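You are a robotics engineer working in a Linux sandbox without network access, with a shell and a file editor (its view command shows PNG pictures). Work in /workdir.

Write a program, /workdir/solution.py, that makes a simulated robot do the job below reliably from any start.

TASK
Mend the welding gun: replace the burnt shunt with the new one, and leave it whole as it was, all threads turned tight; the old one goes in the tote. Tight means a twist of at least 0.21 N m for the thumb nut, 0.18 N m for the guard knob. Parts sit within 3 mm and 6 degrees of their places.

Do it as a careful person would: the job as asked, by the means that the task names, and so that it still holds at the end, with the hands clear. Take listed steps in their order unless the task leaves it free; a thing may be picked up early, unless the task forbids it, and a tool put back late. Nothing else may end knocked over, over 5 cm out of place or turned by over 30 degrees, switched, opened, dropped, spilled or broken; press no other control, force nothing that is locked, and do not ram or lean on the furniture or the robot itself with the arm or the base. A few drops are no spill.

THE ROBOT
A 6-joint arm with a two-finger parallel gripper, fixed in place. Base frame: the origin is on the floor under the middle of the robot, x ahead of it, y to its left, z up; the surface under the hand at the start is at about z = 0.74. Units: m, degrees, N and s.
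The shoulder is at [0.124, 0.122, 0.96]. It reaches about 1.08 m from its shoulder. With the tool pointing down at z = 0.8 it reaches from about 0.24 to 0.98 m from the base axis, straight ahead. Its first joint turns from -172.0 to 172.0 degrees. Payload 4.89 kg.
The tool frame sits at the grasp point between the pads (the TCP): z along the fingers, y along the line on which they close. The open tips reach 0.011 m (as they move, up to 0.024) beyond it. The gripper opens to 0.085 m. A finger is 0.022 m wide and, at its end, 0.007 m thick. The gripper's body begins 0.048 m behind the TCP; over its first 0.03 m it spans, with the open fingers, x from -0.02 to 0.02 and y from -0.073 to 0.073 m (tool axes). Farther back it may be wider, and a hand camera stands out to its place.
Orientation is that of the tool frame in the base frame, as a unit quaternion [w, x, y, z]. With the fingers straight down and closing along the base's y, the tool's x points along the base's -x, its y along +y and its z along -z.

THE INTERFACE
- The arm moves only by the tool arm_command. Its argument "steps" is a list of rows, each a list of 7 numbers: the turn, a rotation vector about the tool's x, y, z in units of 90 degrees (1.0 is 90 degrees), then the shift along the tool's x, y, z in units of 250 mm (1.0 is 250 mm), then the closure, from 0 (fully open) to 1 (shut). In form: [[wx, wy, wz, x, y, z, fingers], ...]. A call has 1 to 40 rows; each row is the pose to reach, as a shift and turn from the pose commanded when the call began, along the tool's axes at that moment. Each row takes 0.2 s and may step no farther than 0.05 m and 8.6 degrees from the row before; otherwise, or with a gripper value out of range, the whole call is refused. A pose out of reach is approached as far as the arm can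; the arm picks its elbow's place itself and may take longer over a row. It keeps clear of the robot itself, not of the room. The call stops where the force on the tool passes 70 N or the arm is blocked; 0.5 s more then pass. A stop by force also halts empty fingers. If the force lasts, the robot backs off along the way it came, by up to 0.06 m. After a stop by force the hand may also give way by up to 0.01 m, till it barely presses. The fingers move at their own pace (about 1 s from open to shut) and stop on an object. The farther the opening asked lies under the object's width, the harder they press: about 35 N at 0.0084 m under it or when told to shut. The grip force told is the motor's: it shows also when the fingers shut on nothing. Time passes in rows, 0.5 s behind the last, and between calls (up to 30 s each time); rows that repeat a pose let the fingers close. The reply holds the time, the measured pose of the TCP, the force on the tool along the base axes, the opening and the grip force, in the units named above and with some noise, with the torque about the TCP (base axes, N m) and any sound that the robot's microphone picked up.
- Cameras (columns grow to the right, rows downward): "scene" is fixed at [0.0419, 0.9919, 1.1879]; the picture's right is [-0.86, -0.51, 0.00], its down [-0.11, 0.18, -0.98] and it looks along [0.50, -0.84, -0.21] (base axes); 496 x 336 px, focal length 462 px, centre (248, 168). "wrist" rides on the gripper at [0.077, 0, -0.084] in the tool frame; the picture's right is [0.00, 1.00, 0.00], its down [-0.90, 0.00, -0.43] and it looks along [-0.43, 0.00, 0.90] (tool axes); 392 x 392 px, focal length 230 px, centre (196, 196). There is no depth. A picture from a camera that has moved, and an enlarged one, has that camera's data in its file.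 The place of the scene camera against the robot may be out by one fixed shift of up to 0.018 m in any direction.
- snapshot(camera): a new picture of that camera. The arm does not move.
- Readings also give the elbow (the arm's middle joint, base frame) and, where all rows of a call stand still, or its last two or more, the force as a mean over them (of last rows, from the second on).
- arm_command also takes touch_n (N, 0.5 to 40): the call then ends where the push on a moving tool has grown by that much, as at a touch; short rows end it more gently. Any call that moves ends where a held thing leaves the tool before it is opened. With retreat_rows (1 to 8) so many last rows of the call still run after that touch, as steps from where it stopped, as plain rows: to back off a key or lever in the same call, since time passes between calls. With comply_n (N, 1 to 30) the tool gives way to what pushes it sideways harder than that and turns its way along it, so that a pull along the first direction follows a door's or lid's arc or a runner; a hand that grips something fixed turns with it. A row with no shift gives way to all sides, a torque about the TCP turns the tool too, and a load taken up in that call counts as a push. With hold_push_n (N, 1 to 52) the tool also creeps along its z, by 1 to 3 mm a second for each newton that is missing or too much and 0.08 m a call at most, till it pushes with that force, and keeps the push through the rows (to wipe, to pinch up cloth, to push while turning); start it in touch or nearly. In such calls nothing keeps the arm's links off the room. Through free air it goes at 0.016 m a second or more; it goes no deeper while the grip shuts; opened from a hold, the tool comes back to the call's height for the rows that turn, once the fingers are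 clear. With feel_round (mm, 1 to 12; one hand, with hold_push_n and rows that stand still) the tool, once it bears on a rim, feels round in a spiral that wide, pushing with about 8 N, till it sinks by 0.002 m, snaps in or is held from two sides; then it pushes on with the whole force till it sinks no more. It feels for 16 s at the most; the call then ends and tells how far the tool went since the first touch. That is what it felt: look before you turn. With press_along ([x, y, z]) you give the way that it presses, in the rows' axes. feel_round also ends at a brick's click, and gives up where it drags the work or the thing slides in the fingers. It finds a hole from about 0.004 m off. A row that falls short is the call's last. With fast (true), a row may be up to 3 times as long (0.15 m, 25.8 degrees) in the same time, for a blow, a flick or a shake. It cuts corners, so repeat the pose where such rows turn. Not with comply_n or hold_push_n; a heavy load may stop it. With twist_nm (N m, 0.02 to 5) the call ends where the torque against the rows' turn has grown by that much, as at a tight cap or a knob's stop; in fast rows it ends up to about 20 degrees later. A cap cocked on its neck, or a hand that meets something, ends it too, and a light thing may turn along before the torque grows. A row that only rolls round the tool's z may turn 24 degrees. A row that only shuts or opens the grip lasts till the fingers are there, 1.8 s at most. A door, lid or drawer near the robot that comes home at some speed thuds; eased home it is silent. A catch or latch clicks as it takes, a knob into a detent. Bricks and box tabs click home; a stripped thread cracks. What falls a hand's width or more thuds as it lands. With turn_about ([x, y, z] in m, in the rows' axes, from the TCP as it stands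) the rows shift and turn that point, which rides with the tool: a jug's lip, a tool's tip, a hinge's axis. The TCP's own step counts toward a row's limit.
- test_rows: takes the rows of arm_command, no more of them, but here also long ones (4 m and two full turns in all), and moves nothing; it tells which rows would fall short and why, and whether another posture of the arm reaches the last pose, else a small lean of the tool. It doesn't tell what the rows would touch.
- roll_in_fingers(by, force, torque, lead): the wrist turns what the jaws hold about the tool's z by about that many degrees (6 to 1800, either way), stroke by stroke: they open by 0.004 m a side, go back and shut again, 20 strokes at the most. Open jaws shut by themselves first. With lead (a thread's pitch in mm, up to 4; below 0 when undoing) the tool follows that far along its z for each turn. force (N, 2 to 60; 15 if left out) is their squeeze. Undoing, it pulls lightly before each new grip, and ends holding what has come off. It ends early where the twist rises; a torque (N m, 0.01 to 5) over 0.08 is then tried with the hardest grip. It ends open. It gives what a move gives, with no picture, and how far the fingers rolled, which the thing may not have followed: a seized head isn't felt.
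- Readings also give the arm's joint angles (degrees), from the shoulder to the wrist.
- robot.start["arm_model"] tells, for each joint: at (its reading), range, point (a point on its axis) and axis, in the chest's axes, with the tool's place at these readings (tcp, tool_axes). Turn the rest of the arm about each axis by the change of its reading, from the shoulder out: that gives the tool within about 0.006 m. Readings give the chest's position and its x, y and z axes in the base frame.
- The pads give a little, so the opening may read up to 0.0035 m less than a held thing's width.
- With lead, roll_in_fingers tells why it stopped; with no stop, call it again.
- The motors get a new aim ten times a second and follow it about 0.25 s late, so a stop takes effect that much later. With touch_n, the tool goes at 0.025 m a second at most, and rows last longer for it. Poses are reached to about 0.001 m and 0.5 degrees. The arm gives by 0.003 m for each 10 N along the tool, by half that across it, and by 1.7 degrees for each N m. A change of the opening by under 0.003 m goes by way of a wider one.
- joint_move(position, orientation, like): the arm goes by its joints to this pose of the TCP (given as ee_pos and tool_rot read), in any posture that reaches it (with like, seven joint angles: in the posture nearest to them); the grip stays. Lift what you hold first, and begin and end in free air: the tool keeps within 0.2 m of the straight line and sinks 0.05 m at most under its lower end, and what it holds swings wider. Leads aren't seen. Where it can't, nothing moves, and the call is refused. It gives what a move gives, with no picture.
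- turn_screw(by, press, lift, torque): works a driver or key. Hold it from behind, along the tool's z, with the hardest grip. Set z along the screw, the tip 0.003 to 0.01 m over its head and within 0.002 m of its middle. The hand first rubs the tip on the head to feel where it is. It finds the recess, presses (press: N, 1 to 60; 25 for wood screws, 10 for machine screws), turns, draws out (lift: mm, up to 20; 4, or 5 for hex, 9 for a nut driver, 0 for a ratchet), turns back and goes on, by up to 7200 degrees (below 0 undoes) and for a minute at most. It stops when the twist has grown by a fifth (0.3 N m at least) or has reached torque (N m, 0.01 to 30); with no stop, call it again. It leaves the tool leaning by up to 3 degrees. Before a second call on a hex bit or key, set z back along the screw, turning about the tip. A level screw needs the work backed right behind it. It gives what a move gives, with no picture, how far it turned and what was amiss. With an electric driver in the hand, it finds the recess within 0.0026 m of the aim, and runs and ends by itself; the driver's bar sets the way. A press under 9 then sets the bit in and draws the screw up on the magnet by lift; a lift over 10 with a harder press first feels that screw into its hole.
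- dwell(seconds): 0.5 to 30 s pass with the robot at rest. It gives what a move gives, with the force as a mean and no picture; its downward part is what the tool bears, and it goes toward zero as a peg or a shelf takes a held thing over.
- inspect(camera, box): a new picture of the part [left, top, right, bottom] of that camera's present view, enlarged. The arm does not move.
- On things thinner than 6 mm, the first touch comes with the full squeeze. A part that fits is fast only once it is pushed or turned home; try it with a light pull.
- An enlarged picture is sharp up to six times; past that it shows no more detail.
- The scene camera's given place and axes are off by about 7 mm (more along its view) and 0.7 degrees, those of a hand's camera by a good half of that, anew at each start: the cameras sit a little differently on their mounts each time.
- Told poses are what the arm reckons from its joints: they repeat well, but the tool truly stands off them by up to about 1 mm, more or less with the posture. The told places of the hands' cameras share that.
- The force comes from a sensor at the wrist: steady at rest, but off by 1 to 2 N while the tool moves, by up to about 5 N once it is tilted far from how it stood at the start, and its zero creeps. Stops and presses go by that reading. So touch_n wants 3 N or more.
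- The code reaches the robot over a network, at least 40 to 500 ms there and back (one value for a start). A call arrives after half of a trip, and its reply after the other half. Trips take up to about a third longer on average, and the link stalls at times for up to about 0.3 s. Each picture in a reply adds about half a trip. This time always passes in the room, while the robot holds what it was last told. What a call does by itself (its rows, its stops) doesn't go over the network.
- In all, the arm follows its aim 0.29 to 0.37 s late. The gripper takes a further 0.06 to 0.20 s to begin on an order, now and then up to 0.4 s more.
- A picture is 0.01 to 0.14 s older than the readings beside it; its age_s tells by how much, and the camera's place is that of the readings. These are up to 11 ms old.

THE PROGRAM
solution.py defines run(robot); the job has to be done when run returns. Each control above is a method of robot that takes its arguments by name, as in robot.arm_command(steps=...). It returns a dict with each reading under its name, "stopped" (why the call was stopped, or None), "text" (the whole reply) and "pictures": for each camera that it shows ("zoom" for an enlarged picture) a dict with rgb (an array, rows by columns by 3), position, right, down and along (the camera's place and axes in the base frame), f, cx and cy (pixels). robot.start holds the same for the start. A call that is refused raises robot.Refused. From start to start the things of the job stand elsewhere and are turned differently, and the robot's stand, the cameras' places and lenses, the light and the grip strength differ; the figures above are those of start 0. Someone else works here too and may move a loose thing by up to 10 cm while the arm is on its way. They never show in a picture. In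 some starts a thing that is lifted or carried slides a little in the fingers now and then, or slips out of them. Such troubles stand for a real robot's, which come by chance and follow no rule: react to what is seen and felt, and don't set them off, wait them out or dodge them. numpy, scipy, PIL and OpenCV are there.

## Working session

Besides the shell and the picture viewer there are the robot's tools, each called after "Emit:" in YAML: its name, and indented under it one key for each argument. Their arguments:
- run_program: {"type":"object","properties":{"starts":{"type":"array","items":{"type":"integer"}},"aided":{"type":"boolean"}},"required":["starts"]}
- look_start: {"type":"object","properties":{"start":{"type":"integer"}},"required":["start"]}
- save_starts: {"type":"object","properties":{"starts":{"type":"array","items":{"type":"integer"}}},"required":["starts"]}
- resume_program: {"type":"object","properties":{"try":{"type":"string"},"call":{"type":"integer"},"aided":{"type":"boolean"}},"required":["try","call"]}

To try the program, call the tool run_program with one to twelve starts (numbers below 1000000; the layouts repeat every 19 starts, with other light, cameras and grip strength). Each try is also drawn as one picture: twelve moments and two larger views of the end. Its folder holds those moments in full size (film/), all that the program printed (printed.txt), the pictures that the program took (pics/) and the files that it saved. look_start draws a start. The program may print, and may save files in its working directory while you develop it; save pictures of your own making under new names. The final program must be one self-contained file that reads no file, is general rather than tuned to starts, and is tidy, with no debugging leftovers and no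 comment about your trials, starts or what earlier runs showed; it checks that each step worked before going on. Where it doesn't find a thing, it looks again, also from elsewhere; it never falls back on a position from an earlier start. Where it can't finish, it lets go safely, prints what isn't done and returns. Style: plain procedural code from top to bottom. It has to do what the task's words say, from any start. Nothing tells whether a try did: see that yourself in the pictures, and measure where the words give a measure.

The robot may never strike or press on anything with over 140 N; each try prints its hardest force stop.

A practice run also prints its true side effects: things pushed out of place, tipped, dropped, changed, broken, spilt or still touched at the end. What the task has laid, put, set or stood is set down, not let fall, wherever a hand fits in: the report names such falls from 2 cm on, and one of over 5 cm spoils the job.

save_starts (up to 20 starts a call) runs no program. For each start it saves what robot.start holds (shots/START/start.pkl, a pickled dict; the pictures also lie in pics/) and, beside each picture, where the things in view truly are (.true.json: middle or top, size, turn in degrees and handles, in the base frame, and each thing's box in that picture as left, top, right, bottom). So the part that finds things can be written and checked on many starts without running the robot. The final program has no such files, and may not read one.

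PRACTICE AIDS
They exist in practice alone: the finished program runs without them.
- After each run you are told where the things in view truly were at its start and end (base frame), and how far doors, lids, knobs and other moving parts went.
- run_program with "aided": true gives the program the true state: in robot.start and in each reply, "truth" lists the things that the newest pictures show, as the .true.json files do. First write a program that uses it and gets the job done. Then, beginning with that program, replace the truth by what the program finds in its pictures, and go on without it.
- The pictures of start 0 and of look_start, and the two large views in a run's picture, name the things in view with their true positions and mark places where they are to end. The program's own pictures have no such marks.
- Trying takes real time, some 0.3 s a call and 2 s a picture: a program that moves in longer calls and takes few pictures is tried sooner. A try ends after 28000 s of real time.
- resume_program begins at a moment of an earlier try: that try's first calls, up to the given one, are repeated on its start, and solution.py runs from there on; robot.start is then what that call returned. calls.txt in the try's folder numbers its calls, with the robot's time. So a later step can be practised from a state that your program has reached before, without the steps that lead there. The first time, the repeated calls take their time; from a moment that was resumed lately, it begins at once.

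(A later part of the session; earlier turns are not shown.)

```bash
cd /workdir/dev; wc -l main.py; sed -n 1,420p main.py
```

```text
1466 main.py
"""Mend the welding gun: take it apart, swap the shunt, and put it together again.

Poses are 4 x 4 matrices in the base frame. A part's frame is at the middle of its underside, x along
its length. The gun's frame is on the bench under the guard's middle, x toward the leaflet.
"""
from itertools import product
from types import SimpleNamespace as Record

import cv2
import numpy as np
from numpy.linalg import inv, norm
from scipy.ndimage import maximum_filter1d
from scipy.optimize import differential_evolution, least_squares
from scipy.spatial.transform import Rotation

BENCH_Z = 0.74          # rough height of the bench; the true one is felt
FULL_OPENING = 0.085
FINGER_REACH = 0.0242   # of the shut fingertips beyond the TCP
CARRY_HEIGHT = 0.15     # above the bench; clears the knob and the guard's posts
FACET = 36              # degrees between the flats of a nut or washer
SWING = 150             # degrees that the wrist rolls to either side on a thread
TRIES = 12

# Obstacles in the gun's frame: x from, x to, y from, y to, top.
FIXTURES = [
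    (-0.112, 0.130, -0.198, 0.196, 0.010),      # base plate
    (0.020, 0.122, 0.060, 0.172, 0.088),        # transformer
    (-0.097, -0.033, 0.060, 0.175, 0.082),      # cylinder
    (-0.033, 0.020, 0.090, 0.145, 0.062),       # bridge between the two
    (-0.073, -0.057, -0.170, 0.060, 0.058),     # electrodes and piston rod
    (-0.078, 0.120, -0.195, -0.170, 0.070),     # curved arm with its hoses
    (0.060, 0.120, -0.170, -0.140, 0.070),
    (0.093, 0.120, -0.140, 0.060, 0.078),
    (-0.087, -0.043, -0.021, 0.021, 0.070),     # terminal blocks
    (0.043, 0.087, -0.021, 0.060, 0.070),
    (-0.071, -0.059, -0.006, 0.006, 0.098),     # studs
    (0.059, 0.071, -0.006, 0.006, 0.098),
    (-0.008, 0.008, -0.060, -0.044, 0.135),     # the guard's posts
    (-0.008, 0.008, 0.044, 0.060, 0.135),
    (0.160, 0.600, -0.300, 0.300, 0.090),       # room left for the leaflet, which leans back
    (0.200, 0.600, -0.300, 0.300, 0.270),
]
SEATED_SHUNT = [(-0.082, 0.082, -0.016, 0.016, 0.076), (-0.022, 0.022, -0.016, 0.016, 0.113)]
ROBOT_BODY = (-0.23, 0.23, -0.23, 0.23, 0.9)    # likewise, in the base frame
SHELF = (0.068, 0.105, 0.088)                   # the transformer's flat top, next to the rear stud
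LANE = (-0.17, 0.0, 0.0)                        # the bench next to the front stud

now = Record()          # the robot, its last reading, and all that is known of the work


class Setback(Exception):
    """A step did not work out."""


# ---------------------------------------------------------------- geometry

def pose(x=0.0, y=0.0, z=0.0, yaw=0.0):
    return nudge([x, y, z, 0.0, 0.0, np.radians(yaw)])


def nudge(values):
    """The pose for a shift and a rotation vector."""
    result = np.eye(4)
    result[:3, 3] = values[:3]
    result[:3, :3] = Rotation.from_rotvec(values[3:6]).as_matrix()
    return result


def turned(about_x=0.0, about_y=0.0):
    return nudge([0, 0, 0, *np.radians([about_x, about_y, 0])])


def pointing_down(x, y, z, yaw):
    return pose(x, y, z, yaw) @ np.diag([1.0, -1.0, -1.0, 1.0])


def raised(frame, height):
    return pose(z=height) @ frame


def apply(frame, points):
    return np.asarray(points) @ frame[:3, :3].T + frame[:3, 3]


def heading(frame):
    return np.degrees(np.arctan2(frame[1, 0], frame[0, 0]))


def tilt(frame):
    return np.degrees(np.arccos(min(1.0, abs(frame[2, 2]))))


def apart(a, b):
    return norm(a[:2, 3] - b[:2, 3])


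def wrap(angle, period=360):
    return (angle + period / 2) % period - period / 2


def unit(vectors):
    return vectors / np.maximum(norm(vectors, axis=-1, keepdims=True), 1e-12)


def lattice(xs, ys, zs):
    return np.stack(np.meshgrid(xs, ys, zs), -1).reshape(-1, 3)


def first(places):
    return next((place for place in places if place is not None), None)


# ---------------------------------------------------------------- the parts

def circle(x, y, radius, count):
    """Edge points as rows of x, y, outward normal x, y, and the height of the wall below."""
    angles = np.linspace(0, 2 * np.pi, count, endpoint=False)
    cos, sin = np.cos(angles), np.sin(angles)
    return np.column_stack([x + radius * cos, y + radius * sin, cos, sin, 0 * cos])


def sides(start, end, wall, count):
    """Edge points of a straight side (the part lies to its left) and of its three mirror images."""
    along = unit(np.subtract(end, start))
    rows = np.array([[*point, along[1], -along[0], wall] for point in np.linspace(start, end, count)])
    return np.vstack([rows * [sx, sy, sx, sy, 1] for sx in (1, -1) for sy in (1, -1)])


def patches(frame, size):
    """Bits of a box's surface, as rows of a point and the normal there times half the bit's area."""
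    rows = []
    for axis in range(3):
        ticks = [(np.arange(count) + 0.5) / count - 0.5 for count in np.ceil(np.divide(size, 0.015))]
        ticks[axis] = (-0.5, 0.5)
        points = apply(frame, lattice(*ticks) * size)
        rows += [[*point, *frame[:3, axis] * np.prod(size) / size[axis] / len(points)] for point in points]
    return rows


def drums(*rows):
    """The body of a round part, from rows of radius, bottom and top; the first is the one to grip."""
    radius, bottom, top = rows[0]
    rims = [(x, y, z) for size, *ends in rows for x, y in circle(0, 0, size, 12)[:, :2] for z in ends]
    across = [((0, 0, (bottom + top) / 2), pose(yaw=yaw)[:3, 0], 2 * radius) for yaw in range(0, 180, 15)]
    return {"drums": rows, "skin": np.array(rims), "handles": [*across, ((0, 0, top / 2), (0, 0, 1), top)]}


def is_warm(rgb):
    return rgb[..., 0] > 1.1 * rgb[..., 2]


def is_yellow(rgb):
    return is_warm(rgb) & (rgb[..., 1] > 0.72 * rgb[..., 0]) & (rgb[..., 1] > 1.15 * rgb[..., 2])


def is_yellow_or_glaring(rgb):
    return is_yellow(rgb) | (rgb[..., :2].min(-1) > 245)


def is_red(rgb):
    return is_warm(rgb) & (rgb[..., 0] > 1.25 * rgb[..., 1])


def is_copper(rgb):
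    return is_warm(rgb) & (rgb[..., 0] > 110)


def is_brass(rgb):
    return (rgb[..., 0] > 0.97 * rgb[..., 2]) & (rgb[..., 0] > 110)


def is_brass_or_shaded(rgb):
    return (rgb[..., :2].min(-1) > 0.97 * rgb[..., 2]) & (rgb[..., 1] > 0.7 * rgb[..., 0])


def is_steel(rgb):
    return rgb[..., 2] > 1.03 * rgb[..., 0]


def is_grey(rgb):
    return (np.ptp(rgb, axis=-1) < 0.2 * rgb.max(-1) + 8) & (rgb.max(-1) < 170)


def is_black(rgb):
    return is_grey(rgb) & (rgb.max(-1) < 130)


def is_dark(rgb):
    return rgb.max(-1) < 120


def is_brown(rgb):
    return is_dark(rgb) & is_warm(rgb) & (rgb[..., 0] < 3 * rgb[..., 2])


def make_kind(size, top, edges, face, colour, grasp=(0, 0, 0), width=0.0, turns=(0,), **more):
    """Describe one kind of part.

    top: height of the edges; face: points on the face that has the colour; grasp: the TCP's x, height and yaw;
    width: the opening when gripped; turns: the yaws in which the part serves equally well.
    For when it lies askew: skin: its surface; tint: its colour from any side; handles: middle, closing line
    and width of each way to grip it.
    """
    is_round = len(turns) > 2
    usual = {"pitch": 0.0, "grain": 100, "shut_to": 0.0, "flats": FULL_OPENING, "tint": colour, "weight": 0.0,
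             "two_faced": False, "cells": (0.0004, 0.001) if is_round else (0.002, 0.002)}
    return Record(size=np.array(size), top=top, edges=np.vstack(edges), face=face[:, :2], colour=colour,
                  hold=inv(pointing_down(grasp[0], 0, *grasp[1:])), width=width, turns=turns, is_round=is_round,
                  **{**usual, **more})


# pin: how far the stud stands above the seated part's underside; thread: the travel while it is engaged.
ANY_TURN = range(0, 360, 15)
KNOB = make_kind((0.035, 0.035, 0.023), 0.023, [circle(0, 0, 0.012, 72)], circle(0, 0, 0.0095, 32), is_grey,
                 (0, 0.028, 0), 0.033, ANY_TURN, pin=0.0115, pitch=0.001, thread=0.006, torque=0.38, grain=5,
                 tint=is_black, **drums((0.015, 0.009, 0.023), (0.008, 0.0, 0.009)))
NUT = make_kind((0.030, 0.030, 0.018), 0.018, [circle(0, 0, 0.0149, 72), circle(0, 0, 0.0041, 36)],
                circle(0, 0, 0.010, 16), is_brass, (0, 0.0265, 0), 0.0295, ANY_TURN,
                pin=0.012, pitch=0.00125, thread=0.0083, torque=0.42, flats=0.0293,
                tint=is_brass_or_shaded, two_faced=True, **drums((0.0147, 0.0, 0.018)))
WASHER = make_kind((0.031, 0.031, 0.010), 0.010, [circle(0, 0, 0.0155, 72), circle(0, 0, 0.0045, 36)],
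                   circle(0, 0, 0.010, 16), is_steel, (0, 0.025, 0), 0.031, ANY_TURN, pin=0.022,
                   flats=0.0301, shut_to=0.024, two_faced=True, **drums((0.0155, 0.0, 0.010)))
GUARD = make_kind((0.176, 0.132, 0.033), 0.033,
                  [sides((0.088, 0.002), (0.088, 0.026), 0.033, 6), sides((0.084, 0.028), (0.018, 0.028), 0.033, 12),
                   sides((0.014, 0.034), (0.014, 0.064), 0.002, 12), sides((0.012, 0.066), (0.001, 0.066), 0.002, 6)],
                  lattice(np.linspace(-0.08, 0.08, 9), (-0.02, 0, 0.02), 0), is_yellow_or_glaring,
                  (-0.028, 0.028, 0), 0.056, pin=0.014, weight=0.7,
                  skin=np.vstack([patches(pose(z=0.0165), (0.176, 0.056, 0.033)),
                                  *[patches(pose(0, y, 0.032), (0.028, 0.038, 0.002)) for y in (-0.047, 0.047)]]),
                  handles=[((x, 0, 0.016), (0, 1, 0), 0.056) for x in (-0.03, 0.03, -0.06, 0.06)])
SHUNT_SHAPE = ((0.164, 0.032, 0.043), 0.006,
               [sides((0.082, 0.002), (0.082, 0.014), 0.006, 6), sides((0.080, 0.016), (0.038, 0.016), 0.006, 12),
                circle(0.065, 0, 0.0049, 20), circle(-0.065, 0, 0.0049, 20)],
               lattice((-0.076, -0.054, -0.044, 0.044, 0.054, 0.076), (-0.01, 0, 0.01), 0))
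SHUNT_BODY = {"skin": np.vstack([*[patches(pose(x, 0, 0.003), (0.066, 0.032, 0.006)) for x in (-0.049, 0.049)],
                                 *[patches(pose(z=0.021) @ turned(about_y=angle) @ pose(z=0.019), (0.013, 0.032, 0.006))
                                   for angle in np.linspace(-117, 117, 7)]]),
              "handles": [((0, 0, 0.024), (1, 0, 0), 0.044), ((0, 0, 0.034), (0, 1, 0), 0.032),
                          *[((x, 0, 0.003), line, width) for x in (-0.02, 0.02, -0.04, 0.04, -0.065, 0.065)
                            for line, width in [((0, 1, 0), 0.032), ((0, 0, 1), 0.006)][:1 + (abs(x) > 0.03)]]],
              "pin": 0.028, "weight": 4.4}
NEW_SHUNT = make_kind(*SHUNT_SHAPE, is_copper, (0, 0.037, 90), 0.043, (0, 180), **SHUNT_BODY)
BURNT_SHUNT = make_kind(*SHUNT_SHAPE, is_dark, (0, 0.037, 90), 0.043, (0, 180), tint=is_brown, **SHUNT_BODY)
TOTE = make_kind((0.206, 0.106, 0.035), 0.035,
                 [sides((0.103, 0.004), (0.103, 0.050), 0.035, 10), sides((0.100, 0.053), (0.004, 0.053), 0.035, 18)],
                 lattice(np.linspace(-0.09, 0.09, 9), (-0.04, 0.04), 0), is_red)
TOTE_FLOOR = 0.004

# Name, kind, and seat in the gun's frame.
PARTS = [
    ("knob", KNOB, (0, -0.052, 0.121)),
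    ("guard", GUARD, (0, 0, 0.088)),
    ("front nut", NUT, (-0.065, 0, 0.086)),
    ("rear nut", NUT, (0.065, 0, 0.086)),
    ("front washer", WASHER, (-0.065, 0, 0.076)),
    ("rear washer", WASHER, (0.065, 0, 0.076)),
    ("burnt shunt", BURNT_SHUNT, (0, 0, 0.070)),
    ("new shunt", NEW_SHUNT, (0, 0, 0.070)),
    ("tote", TOTE, (0, 0, 0)),
]


def corners(kind):
    return lattice((-0.5, 0.5), (-0.5, 0.5), (0, 1)) * kind.size


def middle_of(kind, place):
    return apply(place, (0, 0, kind.size[2] / 2))


def level_at(kind, middle, yaw):
    """The level place of a part that has its middle here; every part looks the same after half a turn."""
    return pose(*middle, now.work_yaw + wrap(yaw - now.work_yaw, 180)) @ pose(z=-kind.size[2] / 2)


# ---------------------------------------------------------------- moving the arm

def note(reading):
    w, x, y, z = reading["tool_rot"]
    now.reading = reading
    now.tool = nudge([*reading["ee_pos"], *Rotation.from_quat([x, y, z, w]).as_rotvec()])
    return reading


def command(rows, **options):
    """Run rows of turn (degrees) and shift (m); tell whether they were stopped."""
    steps = [[*(np.divide(row[:3], 90)), *(np.divide(row[3:], 0.25)), now.closure] for row in rows]
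    stopped = note(now.robot.arm_command(steps=np.array(steps).tolist(), **options))["stopped"]
    if now.held is not None:
        if stopped:
            note(now.robot.arm_command(steps=[[0, 0, 0, 0, 0, 0, now.closure]] * 4))
        if now.reading["opening"] < now.grip - 0.004:
            part, now.held = now.held, None
            part.place, part.lost = pose(*now.tool[:2, 3], now.gun[2, 3], heading(now.tool @ now.hold)), True
            set_opening(open_width(part.kind))
            command([[0, 0, 0, 0, 0, -0.003]] * 3)
            raise Setback(f"the {part.name} slipped out of the fingers")
    return bool(stopped)


def set_opening(width):
    now.closure = float(np.clip(1 - width / FULL_OPENING, 0, 1))
    command([[0] * 6])


def wrist_axes(tool):
    """Where the wrist's last two axes meet, the direction of the link that ends there, and that of the elbow's axis."""
    middle = apply(tool, (0, 0, -0.242))
    x, y = middle[:2] - now.shoulder[:2]
    bearing = np.arctan2(y, x) - np.arcsin(0.134 / max(np.hypot(x, y), 0.2))
    across = np.array([-np.sin(bearing), np.cos(bearing), 0.0])
    return middle, unit(np.cross(tool[:3, 2], across)), across


def wrist_angle(tool):
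    """The last joint's angle with the tool at this pose."""
    x, y, _ = wrist_axes(tool)[1] @ tool[:3, :3]
    return np.degrees(np.arctan2(y, -x))


def spare_reach(tool):
    wrist = apply(tool, (0, 0, -0.242)) - now.shoulder
    return np.hypot(np.sqrt(0.815 ** 2 - wrist[2] ** 2) + 0.1, 0.127) - norm(wrist[:2])


def leaning(tool):
    """Far out, the hand leans about its closing line, by as little as leaves some reach to spare."""
    if spare_reach(tool) > 0.015:
        return tool
    return max((tool @ turned(about_y=angle) for angle in range(-30, 31, 3)),
               key=lambda option: min(spare_reach(option), 0.015) - 0.0005 * tilt(option))


def within_reach(tool):
    return pose(*unit(tool[:2, 3] - now.shoulder[:2]) * min(0.0, spare_reach(tool))) @ tool


def move(goal, step=0.04, pivot=(0, 0, 0), **options):
    """Take the pivot straight to its place at the goal, rolling the way that the wrist's range allows."""
    for _ in range(5):
        start = now.tool
        roll_by = wrap(heading(goal) - heading(start))
        roll_by += 360 * round((now.reading["joint angles"][6] - roll_by - wrist_angle(goal)) / 360)
        lean = Rotation.from_matrix((pose(yaw=-roll_by) @ goal @ inv(start))[:3, :3]).as_rotvec()
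        origin, shift = apply(start, pivot), apply(goal, pivot) - apply(start, pivot)
        count = 1 + int(max(norm(shift) / step, (abs(roll_by) + np.degrees(norm(lean))) / 8))
        limit = 20 if abs(roll_by) > 160 else 38
        rows = []
        for share in np.arange(1, min(count, limit) + 1) / count:
            between = pose(yaw=share * roll_by) @ nudge([0, 0, 0, *(share * lean)]) @ start
            between[:3, 3] = origin + share * shift - between[:3, :3] @ pivot
            relative = inv(start) @ between
            rows.append([*Rotation.from_matrix(relative[:3, :3]).as_rotvec(degrees=True), *relative[:3, 3]])
        if command(rows + rows[-1:] * 2, **options):
            return True
        if count <= limit:
            break
    return False


def go(goal, **options):
    """A move that should meet nothing."""
    if move(within_reach(goal), **options):
        now.blocked.append(now.tool)
        raise Setback("the hand met something on its way")


def lower(goal):
    """Move gently toward the goal; tell whether something was touched."""
    return move(goal, step=0.002, touch_n=4)


def roll(angle, climb, **options):
    """Roll anticlockwise as seen from above while climbing."""
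    count = 1 + int(abs(angle) / 23.5)
    rows = [[0, 0, -angle * share, 0, 0, -climb * share] for share in np.arange(1, count + 1) / count]
    return command(rows + rows[-1:], **options)


def carry_height(goal=None):
    """High enough for the guard's posts; a small part that stays on one side of them need only clear its stud."""
    part = now.held
    if part is None:
        return now.gun[2, 3] + CARRY_HEIGHT + FINGER_REACH
    if goal is not None and part.kind.is_round:
        sides = [(inv(now.gun) @ end)[0, 3] for end in (now.tool, goal)]
        if min(sides) > 0.06 or max(sides) < -0.06:
            return part.seat[2, 3] + part.kind.pin + 0.007 + now.hold[2, 3]
    hang = now.tool[2, 3] - apply(now.tool @ now.hold, corners(part.kind))[:, 2].min()
    return now.gun[2, 3] + CARRY_HEIGHT + max(FINGER_REACH, hang)


def rise():
    if now.tool[2, 3] < carry_height() - 0.005:
        go(raised(now.tool, carry_height() - now.tool[2, 3]))


def travel(goal):
    """Go up, across on the side away from the leaflet with the hand about upright, and gently down to the goal."""
    if apart(now.tool, goal) > 0.01 or abs(wrap(heading(goal) - heading(now.tool))) > 10:
        height = max(carry_height(goal), now.tool[2, 3], goal[2, 3])
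        ends = [raised(end, height - end[2, 3]) for end in (now.tool, goal)]
        upright = [end if tilt(end) < 31 else pointing_down(*end[:3, 3], heading(end)) for end in ends]
        clear = [pose(*(now.gun[:2, 0] * min(0.0, 0.07 - (inv(now.gun) @ end)[0, 3]))) @ end for end in upright]
        for waypoint in (ends[0], upright[0], *clear, upright[1], ends[1]):
            if norm(within_reach(waypoint) - now.tool) > (0.004 if waypoint is ends[0] else 0.02):
                go(waypoint)
    if goal[2, 3] < min(carry_height(), now.tool[2, 3]) - 0.005:
        go(goal, step=0.005, touch_n=8)
    elif norm(within_reach(goal) - now.tool) > 0.003:
        go(goal)


def stand_over(point, height):
    """Take the hand to this height above the bench, as nearly over the point as the leaflet allows."""
    x, y, _ = apply(inv(now.gun), point)
    x = min(x, 0.07) if height < 0.31 and abs(y) < 0.42 else x
    travel(leaning(pointing_down(*apply(now.gun, (x, y, height)), now.work_yaw)))
```

```bash
cd /workdir/dev; sed -n 420,960p main.py
```

```text
# ---------------------------------------------------------------- keeping clear

def finger_tips(width):
    faces = width / 2 + np.array([0.0, 0.01])
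    return lattice((-0.011, 0, 0.011), [*faces, *-faces], 0.022)


def hand_body(width):
    """Points on the underside of the knuckles, body, camera and flange, in the tool's frame."""
    return np.vstack([lattice(np.linspace(-0.015, 0.015, 4), np.linspace(-1, 1, 12) * (width / 2 + 0.035), -0.01),
                      lattice(np.linspace(-0.022, 0.022, 5), np.linspace(-0.075, 0.075, 14), -0.04),
                      lattice(np.linspace(-0.04, 0.04, 8), np.linspace(-0.06, 0.06, 11), -0.07),
                      lattice(np.linspace(0.05, 0.11, 6), np.linspace(-0.03, 0.03, 6), -0.06),
                      lattice((-0.05, 0.05), (-0.05, 0, 0.05), (-0.1, -0.15, -0.2, -0.25))])


def clearance(points, ignoring=(), fixtures=FIXTURES):
    """How far the points keep from the fixtures and the loose things; below zero where they intrude."""
    groups = [(now.gun, fixtures), (np.eye(4), [ROBOT_BODY])]
    for part in now.parts.values():
        if part.place is not None and not part.on_gun and part.name not in ignoring:
            x, y, top = part.kind.size
            groups.append((part.place, [(-x / 2, x / 2, -y / 2, y / 2, top)]))
    least = 1.0
    for frame, boxes in groups:
        x, y, z = apply(inv(frame), points).T
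        for x0, x1, y0, y1, top in boxes:
            least = min(least, np.max([x0 - x, x - x1, y0 - y, y - y1, z - top], axis=0).min())
    return least


def open_width(kind):
    return kind.width + 0.017


def open_for(part):
    if abs(now.reading["opening"] - open_width(part.kind)) > 0.003:
        rise()
        set_opening(open_width(part.kind))


def ease(part, place, tool, width):
    """How well this tool pose serves for the part at this place: by the hand's room, the arm, and past mishaps."""
    level = apply(place, part.kind.skin[:, :3])[:, 2].min()
    fixtures = FIXTURES if part.name.endswith("shunt") else FIXTURES + SEATED_SHUNT
    at_seat = norm((place - part.seat)[:3, 3]) < 0.01
    fixtures = [box for box in fixtures if now.gun[2, 3] + box[4] > level + 0.004 and not at_seat]
    middle, link, across = wrist_axes(tool)
    housings = middle - [0 * link, 0.1 * link, 0.1 * link + 0.134 * across] - [0, 0, 0.06]
    body = np.vstack([apply(tool, hand_body(width)), housings])
    room = min(clearance(np.vstack([body, apply(tool, finger_tips(width))]), (part.name, now.aside), fixtures),
               body[:, 2].min() - level)
    reach = min(spare_reach(tool), 0.1 * (norm(middle[:2] - now.shoulder[:2]) - 0.36), 0.0)
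    blocked = sum(apart(tool, old) < 0.02 and abs(wrap(heading(tool) - heading(old))) < 25 for old in now.blocked)
    wrist = abs(wrist_angle(tool))
    return min(room, 3 * room, 0.01) + reach - 0.03 * blocked - (wrist > 165) - 1e-5 * wrist


def hand_pose(part, place, hold, turns=None):
    """Of the tool poses that have the part at this place, the one with room for the hand and nearest the usual yaw."""
    def merit(tool):
        return ease(part, place, tool, open_width(part.kind)) - 2e-5 * abs(wrap(heading(tool) - now.work_yaw))

    return max((leaning(place @ pose(yaw=turn) @ inv(hold)) for turn in turns or part.kind.turns), key=merit)


def free_spot(part):
    """A place on the bench near the gun, within reach and with room all round; the lane is kept for washers."""
    outline = lattice(np.linspace(-0.5, 0.5, 9), np.linspace(-0.5, 0.5, 7), 0) * part.kind.size
    width = open_width(part.kind)
    hand = apply(inv(part.kind.hold), np.vstack([finger_tips(width), hand_body(width)]))
    best, best_merit = None, -np.inf
    for x, y, _ in lattice(np.arange(-0.33, 0.3, 0.02), np.arange(-0.52, 0.53, 0.02), 0):
        place = pose(*apply(now.gun, (x, y, 0)), now.work_yaw)
        off_lane = np.hypot(x - LANE[0], y - LANE[1])
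        merit = 1.5 * min(0.2, apart(place, now.parts["new shunt"].place)) - np.hypot(x, y)
        merit = -4 * off_lane if part.kind is WASHER else merit - (off_lane < 0.1 + part.kind.size[1] / 2)
        merit -= sum(apart(place, tool) < 0.06 for tool in now.blocked)
        if (merit + 0.32 < best_merit or (x > 0.08 and abs(y) < 0.42)
                or spare_reach(raised(place @ inv(part.kind.hold), 0.05)) < 0.015):
            continue
        room = min(clearance(apply(place, outline), (part.name,)) - 0.012,
                   clearance(apply(place, hand), (part.name,)))
        if room > 0.008 and merit + 8 * min(room, 0.04) > best_merit:
            best, best_merit = place, merit + 8 * min(room, 0.04)
    if best is None:
        raise Setback(f"there is no room on the bench for the {part.name}")
    return best


# ---------------------------------------------------------------- seeing

def make_view(picture):
    told = np.eye(4)
    told[:3, :3] = Rotation.from_matrix(np.column_stack([picture[k] for k in ("right", "down", "along")])).as_matrix()
    told[:3, 3] = picture["position"]
    image = np.asarray(picture["rgb"], np.float32)
    return Record(told=told, camera=told, image=image, seen=np.ones(image.shape[:2], np.float32),
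                  f=picture["f"], centre=np.array([picture["cx"], picture["cy"]]) - 0.5)


def project(view, points, camera=None):
    local = apply(inv(view.camera if camera is None else camera), points)
    return view.centre + view.f * local[..., :2] / np.maximum(local[..., 2:], 1e-3)


def sample(image, pixels):
    x, y = np.moveaxis(np.clip(pixels, -1e4, 1e4).astype(np.float32), -1, 0)
    return cv2.remap(image, x, y, cv2.INTER_LINEAR)


def hide(view, points):
    hull = cv2.convexHull(np.clip(project(view, points), -1e4, 1e4).astype(np.int32))
    cv2.fillConvexPoly(view.seen, hull, 0.0)


def hand_view(picture, tool, opening):
    """A view from the wrist camera, with the hand masked out."""
    view = make_view(picture)
    view.camera = view.told @ now.camera_error
    half, tip = opening / 2, FINGER_REACH - 2.4 * max(0.0, opening - 0.012) ** 2
    finger = lattice((-0.012, 0.012), (half, half + 0.012), (tip, tip - 0.04))
    knuckle = np.vstack([lattice((-0.012, 0.012), (half + 0.002, half + 0.038), tip - 0.041),
                         lattice(0.012, (0.4 * half, 0.09), -0.06)])
    palm = lattice((-0.02, 0.02), (0, 0.02), (-0.048, -0.08))
    for points in (finger, knuckle, palm):
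        for side in (1, -1):
            hide(view, apply(tool, points * [1, side, 1]))
    return view


def look(wanted=None, at=None, radius=0.0):
    """A new wrist view, enlarged round the point `at` if one is given; a held part is masked unless it is wanted."""
    if at is None:
        picture = now.robot.snapshot(camera="wrist")["pictures"]["wrist"]
    else:
        camera = now.tool @ now.mount @ now.camera_error
        size = now.lens.image.shape[0]
        half = min(size / 2, now.lens.f * radius / apply(inv(camera), at)[2])
        middle = np.clip(project(now.lens, at, camera), half, size - half)
        box = [int(value) for value in (*(middle - half), *(middle + half))]
        picture = now.robot.inspect(camera="wrist", box=box)["pictures"]["zoom"]
    now.tool = make_view(picture).told @ inv(now.mount)
    view = hand_view(picture, now.tool, now.reading["opening"])
    if now.held is not None and now.held is not wanted:
        hide(view, apply(now.tool @ now.hold, corners(now.held.kind)))
    return view


def trace(view, kind, place, reach):
    """Search across the outline, up to reach pixels, for the picture's edges.

    Gives the model points that met one, the pixels and normals there, and how many points are in view.
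    """
    xy, outward, wall = kind.edges[:, :2], kind.edges[:, 2:4], kind.edges[:, 4]
    facing = ((apply(inv(place), view.camera[:3, 3])[:2] - xy) * outward).sum(1) > 0
    points = np.column_stack([xy, kind.top - wall * facing])
    pixels = project(view, apply(place, points))
    along = project(view, apply(place, points + 1e-4 * np.column_stack([-outward[:, 1], outward[:, 0], 0 * wall])))
    normals = unit(along - pixels)[:, ::-1] * [1, -1]
    offsets = np.arange(-reach - 1, reach + 1.01, 0.25)
    lines = pixels[:, None] + offsets[:, None] * normals[:, None]
    profile = sample(cv2.GaussianBlur(view.image, (0, 0), 0.7), lines)
    slope, offsets = norm(profile[:, 4:] - profile[:, :-4], axis=2), offsets[2:-2]
    crests = slope * (slope >= maximum_filter1d(slope, 9, axis=1))
    crests[:, [0, -1]] = 0.0
    peak = np.argmax(crests / (crests + 20) * np.exp(-(offsets / reach) ** 2), axis=1)
    strength = crests[np.arange(len(peak)), peak]
    weights = np.clip(slope - 0.6 * strength[:, None], 0, None) * (abs(offsets - offsets[peak, None]) < 1.8)
    found = pixels + normals * ((weights @ offsets) / (weights.sum(1) + 1e-9))[:, None]
    visible = sample(view.seen, lines[:, len(offsets) // 2 - 4:len(offsets) // 2 + 9]).min(1) > 0.99
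    good = visible & (strength > 4)
    return points[good], found[good], normals[good], visible.sum()


def misfit(view, place, traced, camera=None):
    points, found, normals, _ = traced
    return ((project(view, apply(place, points), camera) - found) * normals).sum(1)


def pixels_per_metre(view, place):
    return view.f / max(apply(inv(view.camera), place[:3, 3])[2], 0.03)


def refine(view, kind, place, free):
    """Fit the outline to the picture; also give the shares of it that lie on edges and that are in view.

    A part lying level may shift and yaw; a free one may also rise and tilt.
    """
    spread = np.array([0.01, 0.01, 0.01, 0.1, 0.1, 0.1])
    loose = np.array([True, True, free, free, free, not kind.is_round])
    scale = pixels_per_metre(view, place)
    tolerance = max(0.8, 0.0004 * scale)
    face = raised(np.eye(4), kind.top)

    def moved(values):
        change = np.zeros(6)
        change[loose] = values * spread[loose]
        return place @ face @ nudge(change) @ inv(face)

    values = np.zeros(loose.sum())
    for reach in np.linspace(max(3.0, 2.0 * kind.cells[1] * scale), 2 * tolerance, 4):
        traced = trace(view, kind, moved(values), reach)
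        if len(traced[0]) < 0.25 * len(kind.edges):
            return place, 0.0, 0.0
        values = least_squares(lambda v: np.append(misfit(view, moved(v), traced), v), values,
                               loss="cauchy", f_scale=reach / 4).x
    on_edges = np.sum(abs(misfit(view, moved(values), traced)) < tolerance)
    return moved(values), on_edges / traced[3], traced[3] / len(kind.edges)


def edge_field(image, faint):
    """The edges' directions at full length where they are not faint, and their squared strength.

    The angles are doubled, which makes light-to-dark and dark-to-light alike.
    """
    doubled = (((cv2.Sobel(image, -1, 1, 0) + 1j * cv2.Sobel(image, -1, 0, 1)) / 8) ** 2).sum(-1)
    return doubled / (abs(doubled) + faint ** 2), abs(doubled)


def candidates(view, kind, near, radius, swing):
    """The likeliest level places within radius and swing (degrees) of `near`, by outline and colour."""
    cell = float(np.clip(1.5 / pixels_per_metre(view, near), *kind.cells))
    margin = int(norm(kind.size[:2]) / 2 / cell) + 2
    span = int(radius / cell)
    axis = np.arange(-span - margin, span + margin + 1) * cell
    level = pose(*near[:3, 3], heading(near))
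    pixels = project(view, apply(level, lattice(axis, axis, kind.top))).reshape(len(axis), len(axis), 2)
    blur = max(0.5, 0.5 * cell * pixels_per_metre(view, near))
    flat = sample(cv2.GaussianBlur(view.image, (0, 0), blur), pixels)
    seen = cv2.erode(sample(view.seen, pixels), np.ones((5, 5))) > 0.99
    edges, strength = edge_field(flat, 1 + 0.025 * flat.mean(-1))
    even_colour = kind.colour(flat) / (1 + strength / kind.grain ** 2)
    features = np.dstack([edges.real, edges.imag, even_colour]).astype(np.float32)
    features[~seen] = 0.0

    yaws = [0] if kind.is_round else np.arange(-swing, swing + 1, 2.5)
    best = np.full((2 * span + 1, 2 * span + 1), -1.0)
    best_yaw = np.zeros_like(best)
    for yaw in yaws:
        turn = np.exp(1j * np.radians(yaw))
        normal = (kind.edges[:, 2:4] @ [1, 1j] * turn) ** 2
        template = np.zeros((2 * margin + 1, 2 * margin + 1, 3), np.float32)
        for channel, (points, weight) in enumerate([(kind.edges, 0.7 * normal.real), (kind.edges, 0.7 * normal.imag),
                                                    (kind.face, 0.3)]):
            spots = points[:, :2] @ [1, 1j] * turn / cell + margin * (1 + 1j)
            np.add.at(template, (np.rint(spots.imag).astype(int), np.rint(spots.real).astype(int), channel),
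                      weight / len(points))
        score = cv2.matchTemplate(features, template, cv2.TM_CCORR)
        best_yaw[score > best] = yaw
        best = np.maximum(best, score)

    places = []
    for _ in range(8 if kind.is_round and radius > 0.1 else 4):
        _, score, _, (column, row) = cv2.minMaxLoc(best)
        if score > (0.4 if kind.is_round else 0.3):
            places.append((score, level @ pose((column - span) * cell, (row - span) * cell, 0,
                                               best_yaw[row, column])))
        cv2.circle(best, (column, row), 5 if kind.is_round else 10, -1.0, -1)
    return places


def is_another(part, place):
    """Whether another small part is known to be at this place."""
    gaps = [middle_of(part.kind, place) - middle_of(other.kind, other.place) for other in now.parts.values()
            if part.kind.is_round and other.kind.is_round and other is not part]
    return any(norm(gap[:2]) < 0.02 and abs(gap[2]) < 0.009 for gap in gaps)


def find(view, part, near, radius, swing=90, lifts=(0.0,)):
    """The part's place in this view, or None. With several lifts to try, its height and tilt are measured too.

    The less sure its whereabouts are, the better the picture has to fit.
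    """
    kind = part.kind
    found = [candidate for lift in lifts for candidate in candidates(view, kind, raised(near, lift), radius, swing)]
    best, best_merit = None, np.interp(radius, (0.012, 0.2), (1.1 if part.on_gun else 1.2, 1.5))
    if part.lost and now.held is not part:
        best_merit = 1.5
    for score, guess in sorted(found, key=lambda candidate: -candidate[0])[:6]:
        place, support, in_view = refine(view, kind, guess, len(lifts) > 1)
        if in_view < (0.55 if kind.is_round else 0.4) or part.lost and is_another(part, place):
            continue
        if min(1.0, score / in_view) + support > best_merit:
            best, best_merit = place, min(1.0, score / in_view) + support
    return best


def look_closely(part, near, radius, lifts=(0.0,)):
    """Find a part that is expected within radius of a place close under the hand."""
    top = apply(near, (0, 0, part.kind.top)) if part.kind.is_round else None
    return find(look(part, top, radius + 0.022), part, near, radius, 20, lifts)


def level_place(part, guess):
    """Look down on a guessed place; give the part's own if it lies about level there, else None."""
    kind, bench = part.kind, now.gun[2, 3]
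    stand_over(apply(pose(*guess[:3, 3], now.work_yaw), (-0.05, 0, 0)), 0.22)
    place = look_closely(part, guess, 0.025, (-0.012, -0.006, 0.0, 0.006, 0.012))
    if place is None or tilt(place) > (10 if kind.is_round else 15) or place[2, 3] < bench - 0.005:
        return None
    if tilt(place) > 6 and not kind.is_round:
        return place
    levels = bench + np.array([0.0] + [box[4] for box in FIXTURES + SEATED_SHUNT])
    level = levels[np.argmin(abs(levels - place[2, 3]))]
    return pose(*place[:2, 3], level if abs(level - place[2, 3]) < 0.004 else place[2, 3], heading(place))


def distinct(guesses, known=()):
    """The guesses that repeat neither an earlier nor a known one."""
    kept = []
    for guess in guesses:
        if all(norm((guess - other)[:3, 3]) > 0.012 for other in (*known, *kept)):
            kept.append(guess)
    return kept


def seek(part):
    """Look for a thing that stands level: from above where it was last seen, then from higher up and round about."""
    kind, last, checked = part.kind, part.place, []
    near = pose(*last[:2, 3], now.gun[2, 3], now.work_yaw)
    for dx, dy, height in [(0, 0, 0.21), (0, 0, 0.32), (-0.12, 0.15, 0.3), (-0.12, -0.15, 0.3),
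                           (0.1, -0.2, 0.32), (0.1, 0.2, 0.32), (-0.2, 0, 0.3)]:
        stand_over(near[:3, 3] + now.gun[:3, :2] @ (dx, dy), height)
        view = look()
        if kind.is_round:               # too small to be told from afar, so the likeliest spots get a close look
            found = [one for level in distinct([near, last]) for one in candidates(view, kind, level, 1.2 * height, 0)]
            guesses = [guess for _, guess in sorted(found, key=lambda one: -one[0]) if not is_another(part, guess)]
            guesses = distinct(guesses, checked)[:3]
            checked += guesses
            place = first(level_place(part, guess) for guess in guesses)
        else:
            place = find(view, part, near, 1.2 * height)
        if place is not None:
            part.place, part.lost = place, False
            return True
    return False


def overview(ends):
    """Four views from high above, in a zigzag along the way between two points."""
    middle = pose(*ends.mean(0)[:2], now.gun[2, 3], now.work_yaw)
    half = 0.1 + abs(apply(inv(middle), ends[0])[1])
    views = []
    for x, y in zip((-0.05, 0.03, -0.05, 0.03), np.linspace(-half, half, 4)):
        travel(middle @ pointing_down(x, y, 0.35, 0))
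        views.append(look())
    return views


def picture_way(part, place, destination):
    """Picture the way that a part is about to go, so as to see where it ends up should it fall."""
    open_for(part)
    ends = np.array([place[:3, 3], destination[:3, 3]])
    return Record(ends=ends, place=place, views=overview(ends))


def evidence(part, old, new):
    """How much each pixel of the new view, unlike the old, seems to show the part: from 0 to 1."""
    rows, columns = np.indices(new.seen.shape)
    rays = np.dstack([(np.dstack([columns, rows]) - new.centre) / new.f, np.ones(rows.shape)])
    pixels = project(old, apply(new.camera, 0.42 * rays))
    was = sample(old.image, pixels)
    new.seen *= sample(old.seen, pixels) > 0.99
    present = new.image * np.median(was[new.seen > 0] / (new.image[new.seen > 0] + 1))
    low, high = cv2.erode(was, np.ones((3, 3))), cv2.dilate(was, np.ones((3, 3)))
    surely, or_shadow = (np.maximum(present - high, shade * low - present).max(-1) for shade in (0.75, 1.0))
    changed = np.float32(0.75 * np.clip(surely / 20 - 0.25, 0, 1) + 0.25 * np.clip(or_shadow / 25 - 0.2, 0, 1))
    outline = project(new, apply(part.memory.place, corners(part.kind) * [1.1, 1.1, 1]))
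    cv2.fillConvexPoly(changed, cv2.convexHull(outline.astype(np.int32)), float(not part.kind.is_round))
    return changed * new.seen * (part.kind.is_round or part.kind.tint(new.image))


def likely_points(part, views, maps):
    """The points, likeliest first, on which the evidence of the views agrees."""
    axis, heights = np.arange(-0.4, 0.4, 0.003), np.arange(0.005, 0.15, 0.005)
    grid = (lattice(axis, axis, heights) + [*part.memory.ends.mean(0)[:2], now.gun[2, 3]]).reshape(len(axis), -1, 3)
    blur = 4 if part.kind.is_round else 12
    score = sum(np.sqrt(sample(cv2.GaussianBlur(shown, (0, 0), blur), project(view, grid)))
                for view, shown in zip(views, maps))
    points = []
    while score.max() > 1.0 and len(points) < 3:
        points.append(grid[np.unravel_index(np.argmax(score), score.shape)])
        score[norm(grid[..., :2] - points[-1][:2], axis=-1) < 0.03] = 0.0
    return points


def best_pose(kind, merit, bounds):
    """Search the bounds on a part's middle and its three angles; give the greatest merit and the pose that has it."""
    def cost(values):
        return -merit(values[:3].T, Rotation.from_euler("xyz", values[3:].T, degrees=True).as_matrix())

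    best = min((differential_evolution(cost, bounds, popsize=30, maxiter=150, tol=0.001, seed=seed, polish=False,
                                       vectorized=True, updating="deferred") for seed in range(6)),
               key=lambda result: result.fun)
    turn = Rotation.from_euler("xyz", best.x[3:], degrees=True).as_rotvec()
    return -best.fun, nudge([*best.x[:3], *turn]) @ pose(z=-kind.size[2] / 2)


def fit_silhouettes(kind, views, maps, point):
    """The pose, any way up, in which a big part's shape covers the most of its silhouettes and the least beside."""
    fields = []
    for view, shown in zip(views, maps):
        mask = cv2.morphologyEx(np.uint8(shown > 0.4), cv2.MORPH_OPEN, np.ones((2, 2)), anchor=(0, 0))
        outside = cv2.distanceTransform(1 - mask, cv2.DIST_L2, 3)
        fields.append(view.seen * (1.7 / (outside + 1) - 0.7))

    def merit(middles, turns):
        points = middles[:, None] + (kind.skin[:, :3] - [0, 0, kind.size[2] / 2]) @ turns.transpose(0, 2, 1)
        covered = 0.0
        for view, field in zip(views, fields):
            areas = abs(unit(view.camera[:3, 3] - point) @ turns @ kind.skin[:, 3:].T)
            covered += (areas * sample(field, project(view, points))).sum(1)
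        return covered - np.clip(now.gun[2, 3] - points[..., 2].min(1), 0, None)

    heights = now.gun[2, 3] + np.array([0.01, 0.16])
    bounds = [*np.add.outer(point[:2], (-0.07, 0.07)), heights, (-180, 180), (-60, 60), (-20, 200)]
    return best_pose(kind, merit, bounds)[1]


def drum_outlines(kind, view, middles, axes):
    """For many poses of a round part: the pixels along each drum's near rim, its sides and its far rim."""
    angles = np.radians([*np.linspace(90, 450, 25), 90, 90, *np.linspace(90, -90, 13), -90, -90, -90])[:, None]
    depths = np.array([*[1] * 25, 1 / 3, -1 / 3, *[-1] * 13, -1 / 3, 1 / 3, 1])[:, None]
    middles, axes = middles[:, None], axes[:, None]
    sight = view.camera[:3, 3] - middles
    side = unit(np.cross(axes, sight))
    ring = np.cos(angles) * np.cross(side, axes) + np.sin(angles) * side
    depths = depths * np.sign((sight * axes).sum(-1, keepdims=True))
    return [project(view, middles + radius * ring + (bottom + top - kind.top + (top - bottom) * depths) / 2 * axes)
            for radius, bottom, top in kind.drums]


def fit_drums(kind, views, point):
    """The merit and the pose, any way up, in which a round part best follows the edges and colours of close views."""
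    fields = []
    for view in views:
        millimetre = pixels_per_metre(view, pose(*point)) / 1000
        image = cv2.GaussianBlur(view.image, (0, 0), 0.25 * millimetre)
        edges = edge_field(image, (6 + 0.08 * image.mean(-1)) / millimetre)[0]
        field = np.dstack([edges.real, edges.imag, kind.tint(image)]) * view.seen[..., None]
        fields.append(cv2.GaussianBlur(field.astype(np.float32), (0, 0), 0.4 * millimetre))

    def merit(middles, turns):
        support = length = colour = 0.0
        for view, field in zip(views, fields):
            lines = drum_outlines(kind, view, middles, turns[:, :, 2])
            centre = (lines[0].min(1, keepdims=True) + lines[0].max(1, keepdims=True)) / 2
            inside = np.hstack([centre + share * (lines[0] - centre) for share in (0.5, 0.85)])
            colour += sample(field, inside)[..., 2].mean(1) / len(views)
            for line in lines:
                steps = np.diff(line, axis=1) @ [1, 1j]
                edges = sample(field, (line[:, 1:] + line[:, :-1]) / 2) @ [1, -1j, 0]
                support -= (edges * steps ** 2 / (abs(steps) + 1e-9)).real.sum(1)
                length += abs(steps).sum(1)
        return support / length + 0.6 * colour

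    heights = np.maximum(point[2] + np.array([-0.02, 0.02]), now.gun[2, 3] + kind.top / 2 + np.array([-0.002, 0.012]))
    bounds = [*np.add.outer(point[:2], (-0.022, 0.022)), heights, (0, 90 if kind.two_faced else 180), (0, 0),
              (-230, 230)]
    return best_pose(kind, merit, bounds)


def examine(part, guess):
    """Look closely at a guessed place from three sides; give the merit and the pose of the round part's best fit."""
    point, views = middle_of(part.kind, guess), []
    for aside in (-0.11, 0.0, 0.11):
        stand_over(apply(pose(*point, now.work_yaw), (-0.05, aside, 0)), 0.22)
        views.append(look(part, point, 0.045))
    return fit_drums(part.kind, views, point)


def locate(part):
    """The pose, any way up, of a part that has gone astray; None if it is not found."""
    kind = part.kind
    open_for(part)
    views = overview(part.memory.ends)
    maps = [evidence(part, old, new) for old, new in zip(part.memory.views, views)]
    points = likely_points(part, views, maps)
    if points and not kind.is_round:
        lying = fit_silhouettes(kind, views, maps, points[0])
        return first([level_place(part, level_at(kind, middle_of(kind, lying), heading(lying))), lying])
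    earlier = [level_at(kind, middle_of(kind, place), heading(place)) for place in (part.place, part.memory.place)]
    guesses = distinct([level_at(kind, point, now.work_yaw) for point in points] + earlier)
    place = first(level_place(part, guess) for guess in guesses)
    if place is None and kind.is_round:
        fits = [fit for fit in (examine(part, guess) for guess in guesses) if not is_another(part, fit[1])]
        return max([(0.95, None), *fits], key=lambda fit: fit[0])[1]
    return place


# ---------------------------------------------------------------- finding the gun

def gun_from_scene():
    """Where the fixed camera sees the most yellow at the guard's height, within the arm's reach."""
    view = make_view(now.robot.snapshot(camera="scene")["pictures"]["scene"])
    axis = np.arange(-0.9, 0.9, 0.005)
    grid = lattice(axis, axis, BENCH_Z + 0.11).reshape(len(axis), len(axis), 3)
    rgb = sample(view.image, project(view, grid))
    yellow = is_yellow(rgb) * (rgb[..., 1] - rgb[..., 2])
    yellow = cv2.GaussianBlur(yellow * (abs(norm(grid[..., :2], axis=2) - 0.65) < 0.25), (0, 0), 8)
    return grid[np.unravel_index(np.argmax(yellow), yellow.shape)][:2]


def find_gun():
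    """Find the guard with the wrist camera; the teal transformer tells which way round the gun stands."""
    guard = now.parts["guard"]
    x, y = gun_from_scene()
    ahead = np.degrees(np.arctan2(*now.robot.start["ee_pos"][1::-1]))
    stations = [(np.hypot(x, y) - 0.03, np.degrees(np.arctan2(y, x)))]
    stations += [(0.6, ahead + side) for side in (0, 30, -30, 60, -60)]
    for distance, bearing in stations:
        go(pose(yaw=bearing) @ pointing_down(distance, 0, BENCH_Z + 0.36, 180))
        view = look()
        place = find(view, guard, pose(*now.tool[:2, 3], BENCH_Z + guard.offset[2]), 0.3, lifts=(-0.004, 0.004))
        if place is not None:
            place = pose(*place[:2, 3], BENCH_Z + guard.offset[2], heading(place))

            def teal(gun):
                top = lattice(np.linspace(0.03, 0.11, 9), np.linspace(0.07, 0.16, 9), SHELF[2])
                return np.mean(sample(view.image, project(view, apply(gun, top))[None]) @ [-1, 2, -1])

            set_gun(max((place @ pose(z=-guard.offset[2], yaw=turn) for turn in (0, 180)), key=teal))
            return
    raise Setback("the gun is nowhere to be seen")


def set_gun(gun):
    now.gun = gun
    now.work_yaw = min((heading(gun), heading(gun) + 180),
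                       key=lambda yaw: abs(wrist_angle(pointing_down(*gun[:3, 3], yaw))))
    for part in now.parts.values():
        part.seat = pose(*apply(gun, part.offset), now.work_yaw)
        if part.on_gun:
            part.place = part.seat


def feel_height():
    """Touch the guard's top to learn the true height of the work."""
```

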